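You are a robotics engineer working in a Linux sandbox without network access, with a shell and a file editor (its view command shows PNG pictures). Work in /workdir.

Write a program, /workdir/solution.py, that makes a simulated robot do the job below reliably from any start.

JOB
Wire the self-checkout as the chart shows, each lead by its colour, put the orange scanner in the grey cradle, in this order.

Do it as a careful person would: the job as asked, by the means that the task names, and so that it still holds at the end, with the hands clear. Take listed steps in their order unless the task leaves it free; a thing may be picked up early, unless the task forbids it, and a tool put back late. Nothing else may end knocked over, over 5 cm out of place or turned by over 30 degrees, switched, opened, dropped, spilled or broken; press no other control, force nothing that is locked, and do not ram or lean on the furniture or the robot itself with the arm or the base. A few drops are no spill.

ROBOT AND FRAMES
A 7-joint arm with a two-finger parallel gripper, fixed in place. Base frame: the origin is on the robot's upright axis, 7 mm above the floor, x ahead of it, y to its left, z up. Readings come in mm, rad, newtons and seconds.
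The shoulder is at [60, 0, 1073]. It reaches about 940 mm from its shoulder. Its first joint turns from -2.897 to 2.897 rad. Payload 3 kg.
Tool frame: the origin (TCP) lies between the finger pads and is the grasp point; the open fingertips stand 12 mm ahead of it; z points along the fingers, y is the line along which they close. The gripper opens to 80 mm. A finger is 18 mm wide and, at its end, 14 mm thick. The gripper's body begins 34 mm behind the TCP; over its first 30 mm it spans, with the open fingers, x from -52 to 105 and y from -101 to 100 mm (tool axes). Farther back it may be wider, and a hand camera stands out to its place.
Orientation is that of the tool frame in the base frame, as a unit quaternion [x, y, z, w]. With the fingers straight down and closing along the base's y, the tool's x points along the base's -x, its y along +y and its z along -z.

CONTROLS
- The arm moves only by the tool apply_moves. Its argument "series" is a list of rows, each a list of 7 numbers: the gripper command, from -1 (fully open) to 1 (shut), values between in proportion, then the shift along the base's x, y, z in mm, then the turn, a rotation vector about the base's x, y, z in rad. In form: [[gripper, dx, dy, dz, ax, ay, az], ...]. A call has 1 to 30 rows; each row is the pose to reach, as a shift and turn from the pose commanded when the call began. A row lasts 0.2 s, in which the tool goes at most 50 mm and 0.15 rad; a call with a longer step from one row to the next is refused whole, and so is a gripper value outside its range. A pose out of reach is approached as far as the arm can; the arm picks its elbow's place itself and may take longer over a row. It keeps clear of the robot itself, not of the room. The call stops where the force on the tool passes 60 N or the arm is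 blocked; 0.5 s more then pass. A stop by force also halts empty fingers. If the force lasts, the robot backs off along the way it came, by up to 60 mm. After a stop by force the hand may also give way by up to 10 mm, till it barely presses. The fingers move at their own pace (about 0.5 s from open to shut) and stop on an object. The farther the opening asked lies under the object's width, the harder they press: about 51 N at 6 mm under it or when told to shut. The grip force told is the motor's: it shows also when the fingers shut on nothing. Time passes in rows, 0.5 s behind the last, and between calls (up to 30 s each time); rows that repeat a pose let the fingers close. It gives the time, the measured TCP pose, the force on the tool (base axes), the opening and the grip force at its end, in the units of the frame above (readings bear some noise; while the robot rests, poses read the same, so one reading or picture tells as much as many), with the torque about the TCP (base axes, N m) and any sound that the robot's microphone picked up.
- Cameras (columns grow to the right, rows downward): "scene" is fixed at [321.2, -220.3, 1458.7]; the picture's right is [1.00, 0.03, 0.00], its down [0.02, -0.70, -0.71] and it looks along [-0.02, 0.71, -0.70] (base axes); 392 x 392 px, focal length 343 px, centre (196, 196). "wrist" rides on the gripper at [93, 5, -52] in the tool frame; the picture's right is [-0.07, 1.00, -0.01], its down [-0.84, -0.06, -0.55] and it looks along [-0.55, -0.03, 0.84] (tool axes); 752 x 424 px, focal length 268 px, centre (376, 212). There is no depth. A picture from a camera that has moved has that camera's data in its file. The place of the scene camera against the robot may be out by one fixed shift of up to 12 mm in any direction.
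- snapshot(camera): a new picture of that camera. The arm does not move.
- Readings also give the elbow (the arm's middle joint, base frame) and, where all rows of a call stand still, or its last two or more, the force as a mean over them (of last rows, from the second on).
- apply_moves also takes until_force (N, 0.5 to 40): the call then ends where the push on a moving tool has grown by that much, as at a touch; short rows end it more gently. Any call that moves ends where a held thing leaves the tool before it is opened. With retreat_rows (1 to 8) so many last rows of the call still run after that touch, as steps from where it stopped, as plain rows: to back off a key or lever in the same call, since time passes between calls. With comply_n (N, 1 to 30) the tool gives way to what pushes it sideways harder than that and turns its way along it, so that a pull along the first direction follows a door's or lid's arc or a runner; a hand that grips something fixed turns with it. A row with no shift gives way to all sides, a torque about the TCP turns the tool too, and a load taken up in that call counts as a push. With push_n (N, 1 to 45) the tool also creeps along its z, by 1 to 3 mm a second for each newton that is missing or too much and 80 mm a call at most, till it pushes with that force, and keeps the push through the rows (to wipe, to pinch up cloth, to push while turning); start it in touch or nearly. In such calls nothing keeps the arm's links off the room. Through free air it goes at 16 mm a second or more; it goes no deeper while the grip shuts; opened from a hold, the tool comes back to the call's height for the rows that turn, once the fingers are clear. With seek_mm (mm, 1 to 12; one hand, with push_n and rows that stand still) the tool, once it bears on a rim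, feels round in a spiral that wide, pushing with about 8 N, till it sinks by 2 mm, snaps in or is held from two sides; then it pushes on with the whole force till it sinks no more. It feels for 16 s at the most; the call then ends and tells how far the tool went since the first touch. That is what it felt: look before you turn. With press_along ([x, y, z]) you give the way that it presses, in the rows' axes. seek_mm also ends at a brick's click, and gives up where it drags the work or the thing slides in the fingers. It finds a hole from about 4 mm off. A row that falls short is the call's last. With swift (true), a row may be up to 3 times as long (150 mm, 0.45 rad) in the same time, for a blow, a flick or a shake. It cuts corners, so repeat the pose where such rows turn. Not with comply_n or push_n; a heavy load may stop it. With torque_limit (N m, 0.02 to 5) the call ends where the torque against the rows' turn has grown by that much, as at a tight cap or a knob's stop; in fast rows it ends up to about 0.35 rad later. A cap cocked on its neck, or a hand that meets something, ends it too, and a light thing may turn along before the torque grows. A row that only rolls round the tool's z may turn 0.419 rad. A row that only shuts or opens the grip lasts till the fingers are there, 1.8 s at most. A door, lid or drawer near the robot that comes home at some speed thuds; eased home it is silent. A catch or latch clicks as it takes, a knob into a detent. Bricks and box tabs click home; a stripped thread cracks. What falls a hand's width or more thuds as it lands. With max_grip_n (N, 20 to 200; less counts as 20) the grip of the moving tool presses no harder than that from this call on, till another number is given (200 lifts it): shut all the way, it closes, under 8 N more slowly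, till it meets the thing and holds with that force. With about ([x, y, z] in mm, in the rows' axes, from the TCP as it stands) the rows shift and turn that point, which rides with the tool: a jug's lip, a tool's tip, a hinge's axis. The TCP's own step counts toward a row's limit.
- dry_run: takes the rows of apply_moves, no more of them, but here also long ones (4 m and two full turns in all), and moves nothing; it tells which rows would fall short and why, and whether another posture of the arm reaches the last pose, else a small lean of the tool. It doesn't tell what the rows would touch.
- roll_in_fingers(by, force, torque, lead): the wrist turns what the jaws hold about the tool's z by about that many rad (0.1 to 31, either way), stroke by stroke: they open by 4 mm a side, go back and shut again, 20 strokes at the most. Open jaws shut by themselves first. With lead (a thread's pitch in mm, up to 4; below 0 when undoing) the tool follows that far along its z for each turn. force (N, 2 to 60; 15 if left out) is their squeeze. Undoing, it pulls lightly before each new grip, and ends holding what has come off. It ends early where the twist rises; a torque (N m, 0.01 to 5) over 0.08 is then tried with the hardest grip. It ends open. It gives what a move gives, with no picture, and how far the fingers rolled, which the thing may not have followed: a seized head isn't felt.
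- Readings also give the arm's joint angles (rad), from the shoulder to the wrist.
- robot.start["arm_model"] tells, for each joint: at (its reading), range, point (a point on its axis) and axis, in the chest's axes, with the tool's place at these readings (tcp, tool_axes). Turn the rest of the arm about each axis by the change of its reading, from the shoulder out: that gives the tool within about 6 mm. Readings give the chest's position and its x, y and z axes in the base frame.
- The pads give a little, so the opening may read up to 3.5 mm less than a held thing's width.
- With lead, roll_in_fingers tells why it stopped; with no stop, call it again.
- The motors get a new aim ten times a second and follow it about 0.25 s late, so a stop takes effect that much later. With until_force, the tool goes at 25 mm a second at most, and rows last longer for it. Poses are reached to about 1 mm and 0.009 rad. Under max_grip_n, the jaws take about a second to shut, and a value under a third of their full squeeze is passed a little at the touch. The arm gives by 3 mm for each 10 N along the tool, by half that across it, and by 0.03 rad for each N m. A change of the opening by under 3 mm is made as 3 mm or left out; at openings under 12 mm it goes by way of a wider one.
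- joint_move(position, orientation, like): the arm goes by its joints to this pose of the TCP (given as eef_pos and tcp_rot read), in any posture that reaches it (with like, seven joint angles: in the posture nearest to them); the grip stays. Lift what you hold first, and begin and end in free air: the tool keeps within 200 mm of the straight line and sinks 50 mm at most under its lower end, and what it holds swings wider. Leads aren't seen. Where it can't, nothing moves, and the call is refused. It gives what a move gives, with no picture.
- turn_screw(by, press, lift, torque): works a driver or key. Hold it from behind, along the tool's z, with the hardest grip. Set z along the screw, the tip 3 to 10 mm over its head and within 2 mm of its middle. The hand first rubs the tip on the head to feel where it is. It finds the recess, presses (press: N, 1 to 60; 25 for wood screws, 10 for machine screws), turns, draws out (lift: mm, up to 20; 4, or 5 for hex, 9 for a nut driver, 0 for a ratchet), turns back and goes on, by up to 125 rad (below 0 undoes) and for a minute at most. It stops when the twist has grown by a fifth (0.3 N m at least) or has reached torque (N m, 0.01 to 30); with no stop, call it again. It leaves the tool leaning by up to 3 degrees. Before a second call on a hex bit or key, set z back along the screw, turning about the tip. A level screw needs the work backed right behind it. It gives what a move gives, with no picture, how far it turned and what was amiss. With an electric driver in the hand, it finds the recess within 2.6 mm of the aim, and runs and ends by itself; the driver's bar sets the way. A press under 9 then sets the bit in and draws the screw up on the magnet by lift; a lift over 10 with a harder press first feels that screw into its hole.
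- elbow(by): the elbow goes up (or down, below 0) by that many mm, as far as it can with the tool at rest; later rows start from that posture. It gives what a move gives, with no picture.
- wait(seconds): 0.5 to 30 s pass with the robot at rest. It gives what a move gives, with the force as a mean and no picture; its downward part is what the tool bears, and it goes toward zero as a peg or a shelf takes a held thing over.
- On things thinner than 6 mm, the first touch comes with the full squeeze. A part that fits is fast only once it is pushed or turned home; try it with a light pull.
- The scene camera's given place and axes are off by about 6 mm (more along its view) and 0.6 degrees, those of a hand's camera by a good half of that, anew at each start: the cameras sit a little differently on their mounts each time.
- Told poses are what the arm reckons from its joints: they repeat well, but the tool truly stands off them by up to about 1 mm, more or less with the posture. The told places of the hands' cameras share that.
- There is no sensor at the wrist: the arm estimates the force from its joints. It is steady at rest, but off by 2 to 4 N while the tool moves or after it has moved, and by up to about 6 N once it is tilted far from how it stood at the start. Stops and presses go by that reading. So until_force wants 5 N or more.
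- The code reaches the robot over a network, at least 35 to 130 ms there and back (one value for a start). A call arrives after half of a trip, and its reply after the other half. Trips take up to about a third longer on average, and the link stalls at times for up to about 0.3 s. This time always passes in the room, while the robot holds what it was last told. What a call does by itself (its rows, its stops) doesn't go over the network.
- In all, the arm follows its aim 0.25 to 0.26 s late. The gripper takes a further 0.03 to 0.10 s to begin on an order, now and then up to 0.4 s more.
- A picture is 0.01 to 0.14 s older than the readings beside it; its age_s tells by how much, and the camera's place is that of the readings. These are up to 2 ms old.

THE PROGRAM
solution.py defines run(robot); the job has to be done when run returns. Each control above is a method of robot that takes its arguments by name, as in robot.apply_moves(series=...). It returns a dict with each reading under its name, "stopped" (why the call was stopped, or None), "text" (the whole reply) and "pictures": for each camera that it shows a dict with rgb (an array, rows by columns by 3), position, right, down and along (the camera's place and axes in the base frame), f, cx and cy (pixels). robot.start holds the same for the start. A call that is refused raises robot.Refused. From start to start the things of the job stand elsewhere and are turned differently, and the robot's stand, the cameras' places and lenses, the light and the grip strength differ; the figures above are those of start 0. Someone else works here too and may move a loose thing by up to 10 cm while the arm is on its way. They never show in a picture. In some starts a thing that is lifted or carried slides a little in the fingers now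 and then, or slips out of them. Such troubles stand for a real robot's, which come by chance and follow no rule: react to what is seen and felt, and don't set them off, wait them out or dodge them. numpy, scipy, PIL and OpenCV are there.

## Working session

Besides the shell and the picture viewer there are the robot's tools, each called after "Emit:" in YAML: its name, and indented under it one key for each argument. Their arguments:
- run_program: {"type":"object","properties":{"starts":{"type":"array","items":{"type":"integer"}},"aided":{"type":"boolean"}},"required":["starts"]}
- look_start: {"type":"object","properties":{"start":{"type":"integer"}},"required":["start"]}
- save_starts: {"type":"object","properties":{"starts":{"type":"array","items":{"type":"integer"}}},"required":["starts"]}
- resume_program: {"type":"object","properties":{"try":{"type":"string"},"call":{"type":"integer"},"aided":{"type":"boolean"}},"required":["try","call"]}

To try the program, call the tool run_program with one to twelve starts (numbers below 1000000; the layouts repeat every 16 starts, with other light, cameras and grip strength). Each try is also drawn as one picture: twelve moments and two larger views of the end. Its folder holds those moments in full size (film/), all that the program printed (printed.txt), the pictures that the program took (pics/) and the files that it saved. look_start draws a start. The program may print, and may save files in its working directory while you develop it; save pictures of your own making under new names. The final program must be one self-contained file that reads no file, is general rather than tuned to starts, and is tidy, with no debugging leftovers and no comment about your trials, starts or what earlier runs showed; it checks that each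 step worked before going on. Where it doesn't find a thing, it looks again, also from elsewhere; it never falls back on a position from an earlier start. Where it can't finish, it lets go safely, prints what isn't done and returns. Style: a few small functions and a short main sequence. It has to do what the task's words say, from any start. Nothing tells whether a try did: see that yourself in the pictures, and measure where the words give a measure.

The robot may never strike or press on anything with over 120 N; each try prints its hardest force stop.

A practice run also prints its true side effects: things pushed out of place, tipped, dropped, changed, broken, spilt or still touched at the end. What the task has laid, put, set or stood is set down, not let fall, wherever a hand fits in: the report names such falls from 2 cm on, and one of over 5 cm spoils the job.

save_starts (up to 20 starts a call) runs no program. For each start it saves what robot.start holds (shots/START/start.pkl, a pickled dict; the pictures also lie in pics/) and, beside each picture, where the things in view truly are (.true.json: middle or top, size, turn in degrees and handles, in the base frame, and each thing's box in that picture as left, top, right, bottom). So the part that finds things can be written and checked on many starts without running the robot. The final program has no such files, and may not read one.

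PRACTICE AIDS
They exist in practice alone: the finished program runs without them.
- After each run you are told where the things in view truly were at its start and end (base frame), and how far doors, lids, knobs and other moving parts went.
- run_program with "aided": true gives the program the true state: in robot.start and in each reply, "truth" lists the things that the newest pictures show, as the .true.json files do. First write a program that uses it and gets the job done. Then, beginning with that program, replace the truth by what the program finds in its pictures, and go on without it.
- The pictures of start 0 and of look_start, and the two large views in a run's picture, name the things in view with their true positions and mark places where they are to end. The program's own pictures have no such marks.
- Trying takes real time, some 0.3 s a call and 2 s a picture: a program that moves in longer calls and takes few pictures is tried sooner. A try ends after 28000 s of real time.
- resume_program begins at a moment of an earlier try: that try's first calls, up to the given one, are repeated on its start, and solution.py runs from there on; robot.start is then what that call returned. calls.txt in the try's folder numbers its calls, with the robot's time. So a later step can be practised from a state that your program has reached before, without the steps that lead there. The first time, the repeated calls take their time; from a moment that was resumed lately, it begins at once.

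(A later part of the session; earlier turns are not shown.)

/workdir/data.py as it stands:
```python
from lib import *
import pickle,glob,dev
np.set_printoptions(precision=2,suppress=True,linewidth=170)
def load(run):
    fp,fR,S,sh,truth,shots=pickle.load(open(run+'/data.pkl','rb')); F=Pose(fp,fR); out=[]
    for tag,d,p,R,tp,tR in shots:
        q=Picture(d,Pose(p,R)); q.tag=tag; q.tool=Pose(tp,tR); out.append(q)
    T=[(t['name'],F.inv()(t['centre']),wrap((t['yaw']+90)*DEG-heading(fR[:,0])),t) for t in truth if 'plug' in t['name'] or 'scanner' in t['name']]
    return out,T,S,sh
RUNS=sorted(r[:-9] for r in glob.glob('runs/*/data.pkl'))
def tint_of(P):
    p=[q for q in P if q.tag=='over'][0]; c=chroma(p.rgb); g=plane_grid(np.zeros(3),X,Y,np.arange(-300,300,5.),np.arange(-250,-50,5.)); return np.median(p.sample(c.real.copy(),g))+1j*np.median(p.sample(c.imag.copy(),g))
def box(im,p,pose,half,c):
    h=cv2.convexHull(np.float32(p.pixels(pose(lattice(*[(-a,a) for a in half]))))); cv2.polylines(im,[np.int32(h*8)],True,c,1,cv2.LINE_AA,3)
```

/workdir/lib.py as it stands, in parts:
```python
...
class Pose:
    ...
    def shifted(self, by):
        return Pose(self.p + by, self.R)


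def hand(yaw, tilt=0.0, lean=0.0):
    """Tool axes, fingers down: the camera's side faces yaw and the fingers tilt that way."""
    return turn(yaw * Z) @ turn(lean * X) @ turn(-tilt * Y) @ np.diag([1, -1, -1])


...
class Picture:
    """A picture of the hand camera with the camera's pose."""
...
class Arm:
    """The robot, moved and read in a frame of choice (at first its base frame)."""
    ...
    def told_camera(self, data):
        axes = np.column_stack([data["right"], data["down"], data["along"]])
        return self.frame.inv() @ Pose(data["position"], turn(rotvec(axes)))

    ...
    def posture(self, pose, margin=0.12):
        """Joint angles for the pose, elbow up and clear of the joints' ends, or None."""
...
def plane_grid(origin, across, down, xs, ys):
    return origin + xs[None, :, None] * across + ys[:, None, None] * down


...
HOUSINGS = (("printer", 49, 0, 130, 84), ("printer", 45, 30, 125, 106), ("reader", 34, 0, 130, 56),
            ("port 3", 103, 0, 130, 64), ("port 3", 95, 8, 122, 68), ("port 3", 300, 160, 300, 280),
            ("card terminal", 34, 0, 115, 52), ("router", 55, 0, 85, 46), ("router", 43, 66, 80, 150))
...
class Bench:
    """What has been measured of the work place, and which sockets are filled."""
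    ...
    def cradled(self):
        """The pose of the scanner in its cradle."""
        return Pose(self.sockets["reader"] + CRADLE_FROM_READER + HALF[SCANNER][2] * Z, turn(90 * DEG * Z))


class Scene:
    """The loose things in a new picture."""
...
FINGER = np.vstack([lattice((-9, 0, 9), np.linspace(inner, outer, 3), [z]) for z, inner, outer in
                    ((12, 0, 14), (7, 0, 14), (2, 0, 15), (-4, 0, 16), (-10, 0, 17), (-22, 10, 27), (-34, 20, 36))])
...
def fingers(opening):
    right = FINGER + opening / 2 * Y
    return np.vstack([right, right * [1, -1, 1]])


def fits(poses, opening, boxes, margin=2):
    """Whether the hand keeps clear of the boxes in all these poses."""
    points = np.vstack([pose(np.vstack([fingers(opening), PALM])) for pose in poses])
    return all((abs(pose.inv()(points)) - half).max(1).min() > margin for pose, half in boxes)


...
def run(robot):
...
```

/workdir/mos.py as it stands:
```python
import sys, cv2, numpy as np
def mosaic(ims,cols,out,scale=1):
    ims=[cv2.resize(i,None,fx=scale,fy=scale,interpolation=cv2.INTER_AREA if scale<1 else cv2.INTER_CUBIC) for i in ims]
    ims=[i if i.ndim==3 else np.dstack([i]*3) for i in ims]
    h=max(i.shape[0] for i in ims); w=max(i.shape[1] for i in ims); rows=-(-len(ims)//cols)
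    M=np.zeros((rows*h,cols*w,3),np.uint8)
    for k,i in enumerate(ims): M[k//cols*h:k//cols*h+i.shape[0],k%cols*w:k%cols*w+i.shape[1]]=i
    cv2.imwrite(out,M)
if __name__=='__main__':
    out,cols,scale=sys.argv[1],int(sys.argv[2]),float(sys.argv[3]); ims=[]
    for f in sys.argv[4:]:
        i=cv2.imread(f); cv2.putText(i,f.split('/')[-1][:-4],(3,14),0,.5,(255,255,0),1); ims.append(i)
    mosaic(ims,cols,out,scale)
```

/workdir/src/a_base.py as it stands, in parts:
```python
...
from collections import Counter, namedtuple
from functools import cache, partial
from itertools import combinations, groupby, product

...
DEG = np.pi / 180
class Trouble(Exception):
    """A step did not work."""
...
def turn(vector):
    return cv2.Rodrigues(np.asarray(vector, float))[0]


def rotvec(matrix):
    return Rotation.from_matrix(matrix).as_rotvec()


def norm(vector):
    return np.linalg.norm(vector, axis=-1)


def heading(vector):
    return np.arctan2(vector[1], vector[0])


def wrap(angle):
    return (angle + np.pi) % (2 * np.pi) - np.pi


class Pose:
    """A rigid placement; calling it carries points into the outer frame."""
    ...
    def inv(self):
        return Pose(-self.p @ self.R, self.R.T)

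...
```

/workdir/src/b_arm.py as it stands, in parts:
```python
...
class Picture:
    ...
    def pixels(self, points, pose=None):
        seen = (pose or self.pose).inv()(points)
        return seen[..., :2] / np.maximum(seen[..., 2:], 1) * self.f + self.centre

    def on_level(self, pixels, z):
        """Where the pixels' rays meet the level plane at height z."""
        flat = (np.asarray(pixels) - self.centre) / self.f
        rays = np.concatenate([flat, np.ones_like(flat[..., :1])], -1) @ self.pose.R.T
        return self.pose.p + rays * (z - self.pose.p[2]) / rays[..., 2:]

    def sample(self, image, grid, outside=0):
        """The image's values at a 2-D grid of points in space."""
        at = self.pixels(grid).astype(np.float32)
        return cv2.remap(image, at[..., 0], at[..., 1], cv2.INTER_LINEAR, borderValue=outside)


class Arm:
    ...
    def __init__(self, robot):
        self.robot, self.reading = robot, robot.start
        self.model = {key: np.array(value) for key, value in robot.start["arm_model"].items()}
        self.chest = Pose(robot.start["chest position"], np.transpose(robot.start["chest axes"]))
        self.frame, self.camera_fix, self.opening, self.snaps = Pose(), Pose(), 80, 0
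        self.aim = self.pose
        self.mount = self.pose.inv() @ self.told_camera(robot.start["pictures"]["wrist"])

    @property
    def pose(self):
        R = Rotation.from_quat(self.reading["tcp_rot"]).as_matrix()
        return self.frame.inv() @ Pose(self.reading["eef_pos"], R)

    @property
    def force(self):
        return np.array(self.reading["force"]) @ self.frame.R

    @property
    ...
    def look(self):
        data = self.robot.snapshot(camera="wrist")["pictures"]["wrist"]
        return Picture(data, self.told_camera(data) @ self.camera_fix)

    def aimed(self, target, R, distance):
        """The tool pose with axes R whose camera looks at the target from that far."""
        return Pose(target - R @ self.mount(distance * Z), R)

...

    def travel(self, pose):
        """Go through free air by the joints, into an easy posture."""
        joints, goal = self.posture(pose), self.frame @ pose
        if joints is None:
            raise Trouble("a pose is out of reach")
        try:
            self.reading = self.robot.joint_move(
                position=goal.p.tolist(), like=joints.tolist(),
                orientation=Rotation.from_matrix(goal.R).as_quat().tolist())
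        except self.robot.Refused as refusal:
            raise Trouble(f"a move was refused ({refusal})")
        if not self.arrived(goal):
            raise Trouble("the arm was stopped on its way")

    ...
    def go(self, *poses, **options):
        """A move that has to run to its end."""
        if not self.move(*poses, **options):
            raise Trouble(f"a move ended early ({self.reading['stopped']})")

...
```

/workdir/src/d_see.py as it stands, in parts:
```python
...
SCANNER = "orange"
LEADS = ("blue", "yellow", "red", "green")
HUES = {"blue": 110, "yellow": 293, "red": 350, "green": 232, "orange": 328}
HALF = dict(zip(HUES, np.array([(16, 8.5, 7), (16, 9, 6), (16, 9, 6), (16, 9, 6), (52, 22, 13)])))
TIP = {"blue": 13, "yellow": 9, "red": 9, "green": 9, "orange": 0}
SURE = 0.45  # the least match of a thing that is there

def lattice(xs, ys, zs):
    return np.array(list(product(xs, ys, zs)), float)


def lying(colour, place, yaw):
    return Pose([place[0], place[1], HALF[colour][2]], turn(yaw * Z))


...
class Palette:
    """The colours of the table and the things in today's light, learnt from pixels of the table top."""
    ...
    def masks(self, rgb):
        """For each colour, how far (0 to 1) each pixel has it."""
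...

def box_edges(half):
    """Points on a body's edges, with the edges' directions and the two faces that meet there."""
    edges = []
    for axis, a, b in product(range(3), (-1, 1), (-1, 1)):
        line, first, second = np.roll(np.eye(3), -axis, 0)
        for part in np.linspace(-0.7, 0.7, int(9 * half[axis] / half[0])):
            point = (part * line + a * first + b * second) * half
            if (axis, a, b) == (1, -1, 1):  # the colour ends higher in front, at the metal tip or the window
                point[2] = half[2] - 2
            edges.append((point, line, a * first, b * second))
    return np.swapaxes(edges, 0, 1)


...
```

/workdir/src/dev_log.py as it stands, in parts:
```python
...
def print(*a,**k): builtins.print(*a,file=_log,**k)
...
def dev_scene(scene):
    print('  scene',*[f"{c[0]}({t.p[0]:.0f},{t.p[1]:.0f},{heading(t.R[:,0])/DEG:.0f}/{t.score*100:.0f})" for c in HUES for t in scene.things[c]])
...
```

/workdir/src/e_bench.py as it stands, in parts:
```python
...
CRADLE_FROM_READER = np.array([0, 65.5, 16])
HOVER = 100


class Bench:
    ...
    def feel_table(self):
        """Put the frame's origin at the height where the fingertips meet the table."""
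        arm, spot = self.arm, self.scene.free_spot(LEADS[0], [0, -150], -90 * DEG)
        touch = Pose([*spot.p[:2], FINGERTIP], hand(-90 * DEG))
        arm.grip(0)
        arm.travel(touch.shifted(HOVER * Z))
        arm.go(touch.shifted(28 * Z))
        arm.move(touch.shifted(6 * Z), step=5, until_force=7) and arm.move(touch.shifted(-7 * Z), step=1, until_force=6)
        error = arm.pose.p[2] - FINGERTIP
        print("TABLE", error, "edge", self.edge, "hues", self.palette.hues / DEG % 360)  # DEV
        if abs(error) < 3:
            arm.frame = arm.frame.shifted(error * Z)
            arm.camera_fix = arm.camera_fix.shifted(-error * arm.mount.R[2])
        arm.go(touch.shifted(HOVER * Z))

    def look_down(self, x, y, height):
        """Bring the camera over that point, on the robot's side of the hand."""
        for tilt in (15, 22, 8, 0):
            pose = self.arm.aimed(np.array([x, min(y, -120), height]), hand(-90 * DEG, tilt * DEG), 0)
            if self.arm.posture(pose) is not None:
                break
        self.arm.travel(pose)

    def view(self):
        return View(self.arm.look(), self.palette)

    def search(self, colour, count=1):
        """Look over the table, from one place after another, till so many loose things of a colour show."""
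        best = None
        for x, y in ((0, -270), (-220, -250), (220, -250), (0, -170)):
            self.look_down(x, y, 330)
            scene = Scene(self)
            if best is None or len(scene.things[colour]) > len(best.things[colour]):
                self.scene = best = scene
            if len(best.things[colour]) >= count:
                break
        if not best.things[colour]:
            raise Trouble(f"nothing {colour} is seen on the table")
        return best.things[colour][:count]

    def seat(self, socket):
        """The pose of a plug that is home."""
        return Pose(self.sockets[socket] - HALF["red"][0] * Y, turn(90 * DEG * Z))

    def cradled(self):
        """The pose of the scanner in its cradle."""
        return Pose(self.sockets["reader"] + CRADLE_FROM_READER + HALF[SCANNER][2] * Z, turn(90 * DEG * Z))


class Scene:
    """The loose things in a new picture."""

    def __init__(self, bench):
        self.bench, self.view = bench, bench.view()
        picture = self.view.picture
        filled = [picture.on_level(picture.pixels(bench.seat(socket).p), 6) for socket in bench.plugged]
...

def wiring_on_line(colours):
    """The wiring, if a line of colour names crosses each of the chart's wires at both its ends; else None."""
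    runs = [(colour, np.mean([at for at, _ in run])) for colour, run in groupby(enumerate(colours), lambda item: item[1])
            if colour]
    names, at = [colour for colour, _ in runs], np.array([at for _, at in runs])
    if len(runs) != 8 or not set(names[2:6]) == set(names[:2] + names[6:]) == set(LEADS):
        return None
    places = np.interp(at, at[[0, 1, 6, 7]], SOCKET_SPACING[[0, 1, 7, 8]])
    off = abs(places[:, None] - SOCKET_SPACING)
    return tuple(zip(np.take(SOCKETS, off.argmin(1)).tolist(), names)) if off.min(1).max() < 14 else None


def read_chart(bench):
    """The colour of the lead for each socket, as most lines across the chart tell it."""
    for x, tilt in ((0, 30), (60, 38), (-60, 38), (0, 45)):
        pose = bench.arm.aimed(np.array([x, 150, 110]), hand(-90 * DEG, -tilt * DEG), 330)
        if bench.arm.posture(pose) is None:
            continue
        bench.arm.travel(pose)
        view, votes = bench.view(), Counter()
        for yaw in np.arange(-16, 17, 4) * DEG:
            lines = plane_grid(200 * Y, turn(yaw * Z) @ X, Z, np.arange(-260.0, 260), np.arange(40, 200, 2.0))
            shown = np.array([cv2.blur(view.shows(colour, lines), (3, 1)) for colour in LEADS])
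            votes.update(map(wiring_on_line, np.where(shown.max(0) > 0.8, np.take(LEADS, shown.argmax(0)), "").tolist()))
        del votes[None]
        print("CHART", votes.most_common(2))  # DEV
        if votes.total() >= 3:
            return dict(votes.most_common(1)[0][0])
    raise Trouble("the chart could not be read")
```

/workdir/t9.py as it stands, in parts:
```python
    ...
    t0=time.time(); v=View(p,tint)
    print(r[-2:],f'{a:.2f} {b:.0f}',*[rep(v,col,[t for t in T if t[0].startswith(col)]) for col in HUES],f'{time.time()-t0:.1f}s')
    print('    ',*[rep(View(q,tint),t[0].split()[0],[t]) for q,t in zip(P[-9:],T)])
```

View /workdir/v/a.png

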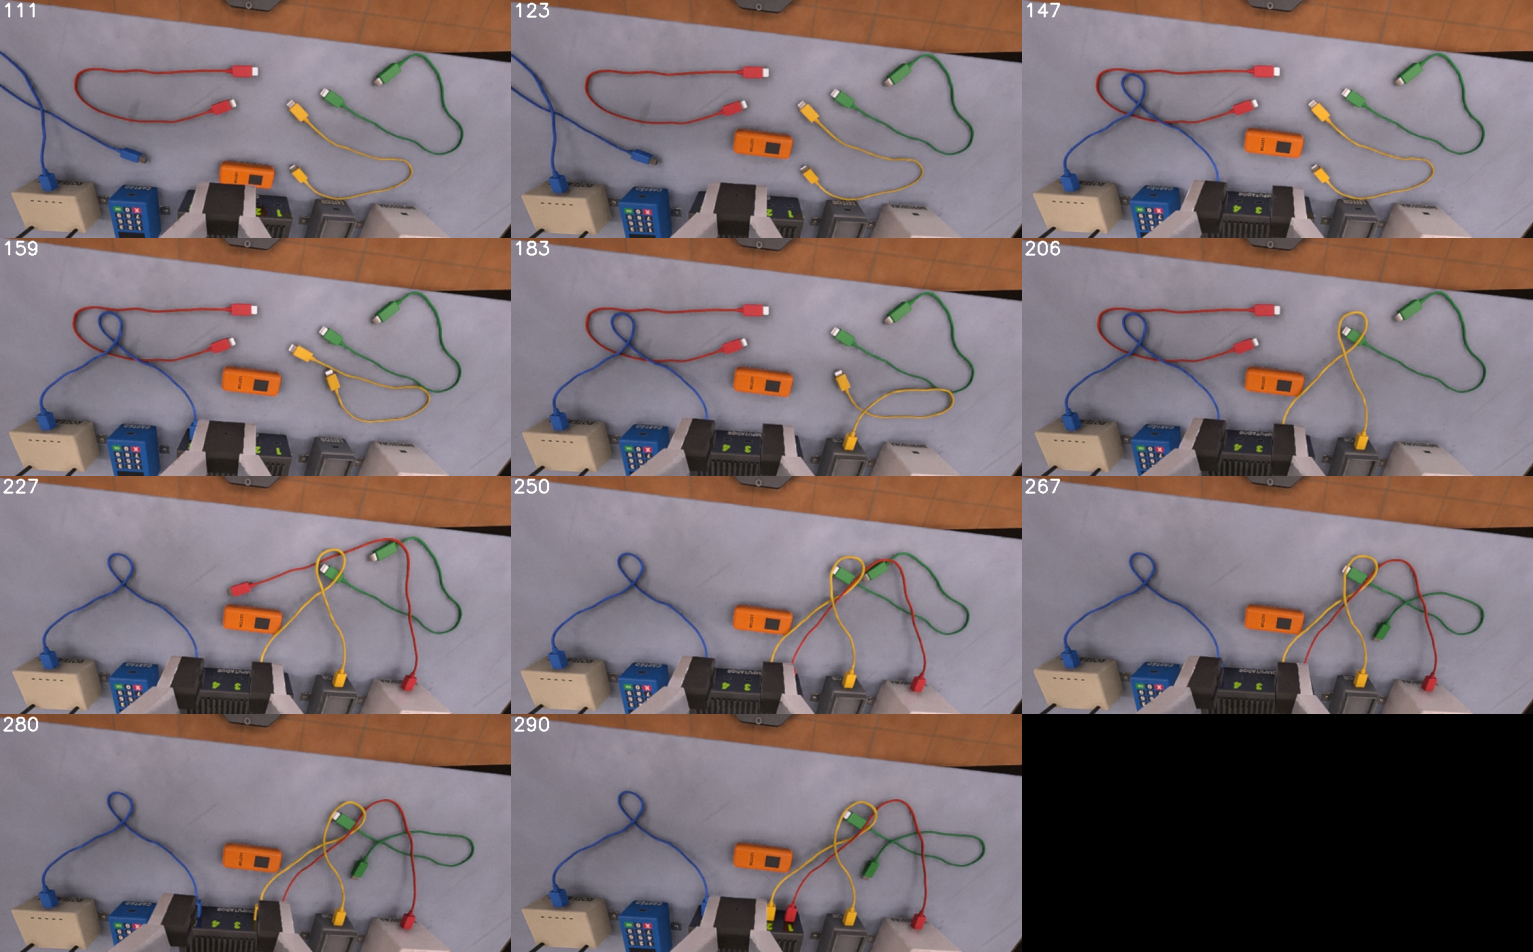

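```bash
cd /workdir && cp -r src src_v1 && python3 - <<'E'
s=open('src/d_see.py').read()
a=s.index('def box_edges'); 
s=s[:a]+'''@cache
def edge_points(colour):
    """Along a body's rounded edges: the rounding's centre and radius, the direction and the two faces."""
    edges = []
    for axis, a, b in product(range(3), (-1, 1), (-1, 1)):
        line, first, second = np.roll(np.eye(3), -axis, 0) * [[1], [a], [b]]
        corner = first + second
        for part in (np.linspace(-0.7, 0.7, 9), (-0.65, -0.5, 0.5, 0.65), (-0.4, 0, 0.4))[axis]:
            radius = 7 if colour == SCANNER else 2 + 2 * corner[0]
            centre = (part * line + corner) * HALF[colour] - radius * corner
            if corner[0] > 0 > corner[2]:
                centre, radius = [HALF[colour][0], centre[1], TIP_TOP[colour]], 0
            edges.append((centre, [radius] * 3, line, first, second))
    return np.swapaxes(edges, 0, 1)


class View:
    """A picture sorted into the things' colours."""

    def __init__(self, picture, palette):
        self.picture, self.masks = picture, palette.masks(picture.rgb)

    def shows(self, colour, points):
        return self.picture.sample(self.masks[colour], points)

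    def match(self, colour, places, axes, sharp=False):
        """How well the thing's outline fits the picture in each of many poses (1 at best)."""
        def shown(local, image=self.masks[colour]):
            return np.float32(self.picture.sample(image, local @ axes.transpose(0, 2, 1) + places[:, None]))

        def step(by, *image):
            return shown(centres + (radii - by) * out, *image) - shown(centres + (radii + by) * out, *image)

        centres, radii, lines, first, second = edge_points(colour)
        rays = np.einsum("nji,nj->ni", axes, self.picture.pose.p - places)[:, None] - centres
        out = np.cross(lines, rays)
        outline = ((rays * first).sum(2) * (rays * second).sum(2) < 0) * norm(out)
        out *= (np.sign((out * (first + second)).sum(2)) / norm(out))[..., None]
        steps = (step(1) + step(3)) / 2
        if sharp:
            abrupt = norm(step(0.35, self.picture.rgb)) / (norm(step(1.2, self.picture.rgb)) + 15)
            return np.average(steps + 2 * np.minimum(abrupt, 1), 1, outline) / 3
        score = np.average(steps, 1, outline)
        if colour == SCANNER:
            return score
        cable, beyond = (shown(lattice(end * np.array([19, 22, 25, 28]), [0], [0])).mean(1) for end in (-1, 1.2))
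        body = shown(lattice([-10, -5, 0, 5, 10], [-3, 3], [0])).mean(1)
        return 0.75 * score + 0.25 * (cable - 0.5 * beyond) + 0.5 * (body - 1)

    def fit(self, colour, pose, spread=(3, 3, 0, 0, 0, 0.1), sharp=False):
        """The best pose near the given one, and its match; spread is along and about the thing's axes."""
        noise, mean, scatter = np.random.default_rng(0), np.zeros(6), np.eye(6)
        count, rounds = (600, 14) if sharp else (100, 6)
        for _ in range(rounds):
            trials = noise.multivariate_normal(mean, scatter, count) * np.sign(spread)
            shifts, turns = np.hsplit(trials * spread, 2)
            scores = self.match(colour, pose(shifts), pose.R @ Rotation.from_rotvec(turns).as_matrix(), sharp)
            best = trials[np.argsort(0.003 * norm(trials) ** 2 - scores)[:count // 10]]
            mean, scatter = best.mean(0), (best - mean).T @ (best - mean) / len(best)
        shift, twist = np.split(mean * spread, 2)
        return pose @ Pose(shift, turn(twist)), scores.max()

    def find(self, colour, edge):
        """The poses of that colour's things between the table's edge and the devices, the surest first."""
        half = HALF[colour]
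        grid = plane_grid(half[2] * Z, X, Y, np.arange(-650, 650, half[1] / 4), np.arange(edge + 4, 0, half[1] / 4))
        cover = cv2.blur(self.shows(colour, grid), (7, 7))
        seeds = grid[::2, ::2][cover[::2, ::2] > 0.7][:400]
        if not len(seeds):
            return []
        yaws, found, kept = np.arange(0, 360, 15) * DEG, [], []
        scores = np.array([self.match(colour, seeds, np.tile(turn(yaw * Z), (len(seeds), 1, 1))) for yaw in yaws])
        while scores.max() > 0.15 and len(found) < 8:
            way, seed = np.unravel_index(scores.argmax(), scores.shape)
            found.append(self.fit(colour, lying(colour, seeds[seed], yaws[way]), [half[1] / 3] * 2 + [0, 0, 0, 0.15]))
            scores[np.ix_(abs(wrap(yaws - yaws[way])) < 0.8, norm(seeds - seeds[seed]) < 1.3 * half[1])] = 0
        for pose, score in sorted(found, key=lambda item: -item[1]):
            if score > SURE and pose.p[1] < -8 and all((abs(other.inv()(pose.p)) > 1.6 * half).any() for other in kept):
                pose.score = score  # DEV
                kept.append(pose)
        return kept

'''
s=s.replace('''SURE = 0.45''','''TIP_TOP = {"blue": 4, "yellow": 2.3, "red": 2.3, "green": 2.3, "orange": 2}  # where the colour ends on the front
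SURE = 0.45''')
open('src/d_see.py','w').write(s)
E
./mk; cat > t4.py <<'E'
from t3 import *
import time
E=[];rng=np.random.default_rng(1)
for colour,q,tool,exp,m,true in D:
    v=View.__new__(View); v.picture=q; v.masks={colour:m}
    init=exp@Pose(rng.normal(size=3)*[2,0,2],turn(rng.normal()*.1*Y))
    f,s=v.fit(colour,init,(3,.6,3,.01,.15,.01),True); d=true.inv()@f; e=np.r_[d.p,rotvec(d.R)[1]/DEG,np.sign(true.R[:,0]@tool.R[:,0]),s,(f(25*X)-true(25*X))[2]]; E.append(e)
E=np.array(E)
for sd in (1,-1): print(sd,E[E[:,4]==sd].mean(0),E[E[:,4]==sd].std(0),E[:,5].min())
for r in RUNS:
    if '007' not in r: continue
    P,T,S,sh=load(r); p=[q for q in P if q.tag=='over'][0]
    pal=Palette(p.sample(p.rgb,plane_grid(0,X,Y,np.arange(-320,320,2.),np.arange(-30,-270,-2.))))
    v=View(p,pal); t0=time.time(); o=[]
    for c in HUES:
        for th in v.find(c,-305):
            n,tp,ty,t=min([t for t in T if t[0].startswith(c)],key=lambda t:norm(t[1]-th.p))
            dy=abs(wrap(heading(th.R[:,0])-ty))/DEG
            o.append(f"{c[0]}{norm(tp-th.p):.0f}/{min(dy,180-dy) if c==SCANNER else dy:.0f}/{th.score*100:.0f}")
    print(r[-2:],*o,f'{time.time()-t0:.1f}s')
E
python3 t4.py
```

```text
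1 [ 0.51 -0.17  0.55 -2.44  1.    0.75  1.61] [0.84 0.5  0.73 1.44 0.   0.05 1.13] 0.6909929652394792
-1 [ 0.54  0.19  0.57  0.04 -1.    0.75  0.53] [0.82 0.22 0.54 0.61 0.   0.04 0.55] 0.6909929652394792
32 b1/1/93 b1/0/90 y0/0/93 y1/1/90 r1/1/91 r2/0/91 g1/0/96 g1/1/95 o1/0/92 0.7s
33 b2/0/88 b2/0/87 y2/0/90 y2/1/89 r1/1/90 r2/0/90 g2/1/89 g1/5/75 o1/0/95 0.7s
34 b3/1/93 b4/1/68 y2/0/92 y2/0/85 r3/0/91 r2/0/90 g3/0/89 g2/1/89 o1/0/93 0.7s
36 b3/1/90 b2/0/86 y2/1/89 y2/1/88 r1/1/91 r2/0/90 g2/0/89 g1/0/87 o1/0/88 0.7s
38 b2/0/87 b2/1/63 y1/1/95 y1/1/92 r1/0/94 r1/1/94 g1/0/90 g0/0/90 o1/0/96 0.7s
39 b1/3/91 b2/1/89 y2/0/80 y2/0/79 r2/1/90 r1/1/89 g1/1/95 g1/1/88 o0/0/90 0.7s
41 b2/0/92 b2/1/89 y2/1/91 y1/1/89 r1/1/90 r1/1/90 g1/1/95 g1/1/94 o1/0/90 0.7s
42 b2/2/90 b3/1/88 y3/1/87 y2/1/87 r2/1/79 r2/0/77 g2/0/85 g2/2/84 o2/0/86 0.6s
43 b1/0/90 b2/0/89 y1/2/89 y1/1/87 r1/0/90 r1/1/88 g2/1/87 g2/2/84 o1/1/89 0.7s
45 b1/1/92 b2/0/91 y1/1/93 y1/1/92 r2/0/90 r2/0/90 g1/1/92 g0/3/86 o1/1/92 0.7s
46 b2/1/90 b2/1/89 y0/0/91 y1/1/91 r1/2/90 r1/1/88 g2/1/84 g1/0/82 o0/0/92 0.7s
```

```bash
cd /workdir && cat > t5.py <<'E'
from t3 import *
import lib
for tt in (2.6,3.0):
  for c in ('red','green','yellow'): lib.TIP_TOP[c]=tt
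  lib.edge_points.cache_clear()
  E=[];rng=np.random.default_rng(1)
  for colour,q,tool,exp,m,true in D:
    if true.R[:,0]@tool.R[:,0]<0: continue
    v=View.__new__(View); v.picture=q; v.masks={colour:m}
    init=exp@Pose(rng.normal(size=3)*[2,0,2],turn(rng.normal()*.1*Y))
    f,s=v.fit(colour,init,(3,.6,3,.01,.15,.01),True); d=true.inv()@f; e=np.r_[d.p,rotvec(d.R)[1]/DEG,s,(f(25*X)-true(25*X))[2]]; E.append(e)
  E=np.array(E); print(tt,E.mean(0),E.std(0))
E
python3 t5.py; grep -h "out of reach" runs/012*/log.txt | head -3 | cut -c1-400; grep -h "heard" runs/012*/log.txt | sed 's/.*heard/heard/' | cut -c1-60 | sort | uniq -c; grep -oh "stopped.*" runs/0*/log.txt | sed -E 's/[0-9]+/N/g' | cut -c1-170| sort | uniq -c | sort -rn | head -12
```

```text
2.6 [ 0.47 -0.16  0.37 -2.    0.75  1.25] [0.66 0.46 0.68 0.85 0.05 0.79]
3.0 [ 0.56 -0.16  0.37 -1.41  0.74  0.99] [0.63 0.49 0.55 1.09 0.04 0.87]
      1 heard: pop
     25 heard: snap
      1 heard: snap stopped in row 10: the force on the tool changed
      1 heard: snap stopped in row 9: the force on the tool changed 
      1 heard: thud
      1 heard: thud, thud
     95 stopped in row N: the force on the tool changed by as much as was asked; the commanded pose now lies on the row's line, as far along as the tool got
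     16 stopped in row N: it sank and bears again, or is held from two sides; the commanded pose is now the measured one
      9 stopped on its way
      8 stopped in row N: the force on the tool passed its limit at N N (the readings are from after the stop); the commanded pose is now the measured one
      5 stopped in row N: the force on the tool changed by as much as was asked; the commanded pose now lies on the row's line, as far along as the tool got)
      1 stopped in row N: the held thing left the tool; the commanded pose is now the measured one)
      1 stopped in row N: the held thing left the tool; the commanded pose is now the measured one
```

```bash
cd /workdir && cat > off.py <<'E'
# offline bench from a run's cal.pkl and pictures
from lib import *
import lib,pickle,json,glob,types
from mos import mosaic
def bench_of(run):
    n=int(run.split('start')[1].split('_')[0]); f=[g for k in (n,n%16) for g in glob.glob(f'shots/{k}/start.pkl')][0]
    c=pickle.load(open(run+'/cal.pkl','rb')); fp,fR,cp,cR,S,table,hues,edge=c[:8]
    st=c[8] if len(c)>8 else pickle.load(open(f,'rb'))
    arm=Arm(types.SimpleNamespace(start=st,truth=None)); arm.frame=Pose(fp,fR); arm.camera_fix=Pose(cp,cR)
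    b=Bench.__new__(Bench); b.arm=arm; b.sockets=S; b.plugged={}; b.edge=edge; b.run=run
    b.housings=[(Pose([S[name][0],(front+back)/2,0]),np.array([half,(back-front)/2,top])) for name,half,front,back,top in HOUSINGS]
    b.palette=Palette.__new__(Palette); b.palette.table=table; b.palette.hues=hues
    return b
def pic(b,n):
    f=f'{b.run}/pics/{n:03d}_wrist'; j=json.load(open(f+'.json')); j['rgb']=cv2.imread(f+'.png')[...,::-1].copy()
    return Picture(j,b.arm.told_camera(j)@b.arm.camera_fix)
def scene_of(b,n):
    p=pic(b,n); b.arm.look=lambda:p; return Scene(b)
E
cat > t6.py <<'E'
from off import *
b=bench_of('runs/012_start39'); print(b.arm.shoulder); g=b.cradled()
for t in (0,10,18,28,35):
    R=hand(0,t*DEG); tool=Pose([-10,0,12.5-13-(FINGER@R.T)[:,2].min()],R)
    print(t,[b.arm.posture((g@tool).shifted(u*Z)) is not None for u in (0,30,85)],[fits([g@tool],49,[h],1) for h in b.housings])
E
python3 t6.py; cat runs/012_start39/pics/031_wrist.json | tr -d ' \n' | cut -c1-400
```

```text
[  70.85 -671.78  339.5 ]
0 [True, True, True] [True, False, True, True, True, False, True, True, True]
10 [True, True, True] [True, False, True, True, True, True, True, True, True]
18 [True, True, True] [True, False, True, True, True, True, True, True, True]
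28 [True, True, True] [True, False, True, True, True, True, True, True, True]
35 [True, True, True] [False, False, True, True, True, True, True, True, True]cat: runs/012_start39/pics/031_wrist.json: No such file or directory
```

```bash
cd /workdir && python3 - <<'E'
import re
def sub(path,a,b,new):
    s=open(path).read(); i=s.index(a); j=s.index(b,i) if b else len(s); open(path,'w').write(s[:i]+new+s[j:])
def rep(path,a,b):
    s=open(path).read(); assert a in s,(path,a); open(path,'w').write(s.replace(a,b))
open('ed.py','w').write('''def sub(path,a,b,new):
    path='/workdir/src/'+path+'.py'; s=open(path).read(); i=s.index(a); j=s.index(b,i) if b else len(s); open(path,'w').write(s[:i]+new+s[j:])
def rep(path,a,b):
    path='/workdir/src/'+path+'.py'; s=open(path).read(); assert a in s,(path,a); open(path,'w').write(s.replace(a,b))
''')
rep('src/d_see.py','2.3','3')
rep('src/a_base.py','combinations, groupby, product','combinations, groupby, pairwise, product')
rep('src/a_base.py','import cache, partial','import cache')
rep('src/b_arm.py','self.opening, self.snaps = Pose(), Pose(), 80, 0','self.opening, self.heard = Pose(), Pose(), 80, Counter()')
sub('src/b_arm.py','    @property\n    def force','    @property\n    def width','')
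sub('src/b_arm.py','    def travel','    def go(','''    def reaches(self, *poses):
        return all(self.posture(pose) is not None for pose in poses)

    def call(self, control, path, **arguments):
        """Run a control along the path and note the pose it leaves commanded; tells whether it got to the end."""
        try:
            self.reading = control(**arguments)
        except self.robot.Refused as refusal:
            raise Trouble(f"a move was refused ({refusal})")
        text = self.reading["text"]
        self.heard.update(text.partition("heard:")[2].partition("\\n")[0].replace(",", " ").split())
        arrived = not self.reading["stopped"] and "out of reach" not in text
        self.aim = path[-1] if arrived else self.frame @ self.pose
        if "on the row's line" in text:
            line = [Pose(p, last.R) for first, last in pairwise(path) for p in np.linspace(first.p, last.p, 20)]
            self.aim = min(line, key=lambda pose: norm(pose.p - self.aim.p))
        return arrived

    def travel(self, pose):
        """Go through free air by the joints, into an easy posture."""
        joints, goal = self.posture(pose), self.frame @ pose
        if joints is None:
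            raise Trouble("a pose is out of reach")
        if not self.call(self.robot.joint_move, [goal], position=goal.p.tolist(), like=joints.tolist(),
                         orientation=Rotation.from_matrix(goal.R).as_quat().tolist()):
            raise Trouble("the arm was stopped on its way")
        if norm(self.pose.p - pose.p) > 1.5:
            print("   OFF", self.pose.p - pose.p, rotvec(self.pose.R @ pose.R.T) / DEG)  # DEV
            self.move(pose)

    def move(self, *poses, step=40, rest=0, **options):
        """Go straight from pose to pose, by at most step a row; tells whether it ran to the end."""
        path = [self.aim]
        for pose in poses:
            last, goal = path[-1], self.frame @ pose
            shift, swing = goal.p - last.p, rotvec(goal.R @ last.R.T)
            count = int(max(norm(shift) / step, norm(swing) / 0.13)) + 1
            path += [Pose(last.p + part * shift, turn(part * swing) @ last.R) for part in np.arange(1, count + 1) / count]
        path += path[-1:] * rest
        for first in range(0, len(path) - 1, 30):
            start, *stretch = path[first:first + 31]
            rows = [[1 - self.opening / 40, *(pose.p - start.p), *rotvec(pose.R @ start.R.T)] for pose in stretch]
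            if not self.call(self.robot.apply_moves, [start, *stretch], series=np.array(rows).tolist(), **options):
                return False
        return True

''')
sub('src/e_bench.py','        arm.move(touch.shifted(6 * Z), step=5','        error =','''        if arm.move(touch.shifted(6 * Z), step=5, until_force=7):
            arm.move(touch.shifted(-7 * Z), step=1, until_force=6)
''')
sub('src/e_bench.py','    def look_down','def wiring_on_line','''    def look_down(self, x, y, height):
        """Bring the camera over that point, or as near as it gets, on the robot's side of the hand."""
        for part, tilt in product((1, 0.8, 0.6), (15, 22, 8, 0)):
            pose = self.arm.aimed(np.array([part * x, min(y, -120), height]), hand(-90 * DEG, tilt * DEG), 0)
            if self.arm.reaches(pose):
                break
        self.arm.travel(pose)

    def view(self):
        return View(self.arm.look(), self.palette)

    def search(self, colour, count=1):
        """Look over the table, from one place after another, till so many loose things of a colour show."""
        scenes = []
        for x, y in ((0, -270), (-240, -220), (240, -220), (0, -150)):
            self.look_down(x, y, 330)
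            scenes.append(Scene(self))
            if len(scenes[-1].things[colour]) >= count:
                break
        self.scene = max(scenes, key=lambda scene: len(scene.things[colour]))
        return self.scene.things[colour][:count]

    def look_closer(self, colour, thing):
        """The scene round a thing, and the thing in it."""
        self.look_down(thing.p[0], thing.p[1] - 25, 210)
        scene = Scene(self)
        seen = min(scene.things[colour], key=lambda other: norm(other.p - thing.p), default=None)
        if seen is None or norm(seen.p - thing.p) > 25:
            raise Trouble(f"the {colour} thing is no longer where it was seen")
        return scene, seen

    def seat(self, socket):
        """The pose of a plug that is home."""
        return Pose(self.sockets[socket] - HALF["red"][0] * Y, turn(90 * DEG * Z))

    def cradled(self):
        """The pose of the scanner in its cradle."""
        return Pose(self.sockets["reader"] + CRADLE_FROM_READER + HALF[SCANNER][2] * Z, turn(90 * DEG * Z))


class Scene:
    """The loose things and the cables in a new picture."""

    def __init__(self, bench):
        self.bench, self.view = bench, bench.view()
        self.picture, masks = self.view.picture, self.view.masks
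        for socket, colour in bench.plugged.items():
            masks[colour] = self.without(masks[colour], colour, bench.seat(socket))
        self.things = {colour: self.view.find(colour, bench.edge)[:1 if colour == SCANNER else 2] for colour in HUES}
        ys = self.picture.on_level(np.dstack(np.indices(masks[SCANNER].shape)[::-1]), 0)[..., 1]
        self.masks = {colour: mask * (ys > bench.edge + 4) * (ys < 0) for colour, mask in masks.items()}
        dev_scene(self)  # DEV

    def without(self, mask, colour, thing):
        outline = cv2.convexHull(np.int32(np.rint(self.picture.pixels(thing(corners(HALF[colour] + 1.5))))))
        return cv2.fillConvexPoly(mask.copy(), outline, 0)

    def obstacles(self, but=None):
        """Boxes round all that the hand must not meet."""
        bodies = [(colour, thing) for colour in HUES for thing in self.things[colour] if thing is not but]
        bodies += [(colour, self.bench.seat(socket)) for socket, colour in self.bench.plugged.items()]
        return (self.bench.housings + [(pose, HALF[colour] - 1) for colour, pose in bodies]
                + [(pose, np.array([26, 4, 3])) for _, pose in bodies])

    def clutter(self, colour=None, thing=None):
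        """A mask of all cables and things, but for this thing's body or, with no thing, all of this colour."""
        masks = [mask for other, mask in self.masks.items() if other != colour]
        if thing is not None:
            masks.append(self.without(self.masks[colour], colour, thing))
        return np.float32(np.max(masks, 0) > 0.6)

    def cover(self, mask, points, unseen=0.5):
        """How much of each set of points the mask covers."""
        return self.picture.sample(mask, np.array(points, ndmin=3), unseen).mean(1).squeeze()

    def awkwardness(self, places):
        """How far these places lie outside the part of the table where the hand has room all round."""
        x, y = places[..., 0], places[..., 1]
        return np.maximum(np.maximum(y + 120, self.bench.edge + 70 - y), 0) + np.maximum(abs(x) - 340, 0)

    def free_spot(self, colour, wish, yaw, thing=None):
        """A pose on the table near the wish, with room round it for the fingers."""
        length, width, _ = HALF[colour] + 25
        patch = lattice(np.linspace(-length, length, 21), np.linspace(-width, width, 15), [6]) @ turn(yaw * Z).T
        places = lattice(np.arange(-420, 421, 15), np.arange(self.bench.edge + 70, -length - 60, 15), [0])
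        clutter = self.clutter(colour, thing) if thing else self.clutter()
        cost = 2500 * self.cover(clutter, places[:, None] + patch) + norm(places[:, :2] - wish)
        return lying(colour, places[cost.argmin()], yaw)

    def trace(self, colour, plug):
        """Points along the cable from a plug's back, as far as it shows on the table."""
        mask = cv2.GaussianBlur(np.maximum(self.masks[colour], 0.3 * self.clutter(colour)), (0, 0), 1.5)
        kinks, curves, _ = lattice(np.linspace(-0.6, 0.6, 13), np.linspace(-0.24, 0.24, 13), [0]).T
        points, way = [self.picture.on_level(self.picture.pixels(plug(-20 * X)), 3)], heading(-plug.R[:, 0])
        while len(points) * CABLE_STEP < CABLE_LENGTH:
            ways = way + kinks[:, None] + curves[:, None] * np.arange(9)
            ahead = points[-1] + np.cumsum(np.dstack([np.cos(ways), np.sin(ways), 0 * ways]), 1) * CABLE_STEP / 2
            scores = self.cover(mask, ahead, 0) - 0.1 * abs(kinks) - 0.3 * abs(curves)
            if scores.max() < 0.2:
                break
            points.append(ahead[scores.argmax(), 1])
            way = ways[scores.argmax(), 2]
        return np.array(points)


''')
rep('src/e_bench.py','HOVER = 100','HOVER = 100\nCABLE_LENGTH, CABLE_STEP = 600, 8')
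rep('src/e_bench.py','if bench.arm.posture(pose) is None:','if not bench.arm.reaches(pose):')
rep('src/d_see.py','def lying(','def corners(half):\n    return lattice(*np.outer(half, (-1, 1)))\n\n\ndef lying(')
E
./mk; cat > t6.py <<'E'
from off import *
ims=[]
for run,ns,pl in (('47',(111,),{'router':'blue'}),('47',(227,267),{'router':'blue','port 5':'blue','reader':'yellow','port 2':'yellow','printer':'red'}),('39',(30,),{}),('34',(41,),{})):
  b=bench_of('runs/012_start'+run); b.plugged=pl
  for n in ns:
    while not glob.glob(f'{b.run}/pics/{n:03d}_wrist.png'): n+=1
    s=scene_of(b,n); im=s.picture.rgb[...,::-1].copy()
    for c in LEADS:
        for p in ([b.seat(k) for k in pl if pl[k]==c]+s.things[c])[:1]:
            t=s.trace(c,p); print(c,len(t),end=' ')
            for u in s.picture.pixels(t): cv2.circle(im,tuple(np.int32(np.rint(u))),1,(255,255,255),-1)
    ims.append(im[20:350])
mosaic(ims,2,'v/a.png')
E
python3 t6.py
```

```text
  scene b(205,-72,161/87) y(-91,-186,-39/86) y(-117,-58,-43/83) r(12,-243,-176/92) r(41,-180,-156/91) g(-147,-214,-26/91) g(-228,-265,49/83) o(-13,-52,178/79)
blue 29 yellow 71 red 70 green 71   scene r(9,-174,24/87) g(-223,-260,33/75) g(-147,-215,-25/71) o(-17,-121,-2/84)
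blue 70 yellow 70 red 75 green 71   scene g(-227,-112,77/86) g(-148,-214,-22/73) o(-17,-121,177/85)
blue 71 yellow 70 red 70 green 70   scene b(92,-117,-179/87) b(183,-30,-178/81) y(58,-80,25/82) y(41,-119,30/81) r(92,-255,-147/93) r(63,-208,-148/90) g(-125,-181,-23/94) g(-195,-110,-2/88) o(-199,-47,166/84)
blue 71 yellow 75 red 70 green 71   scene
```

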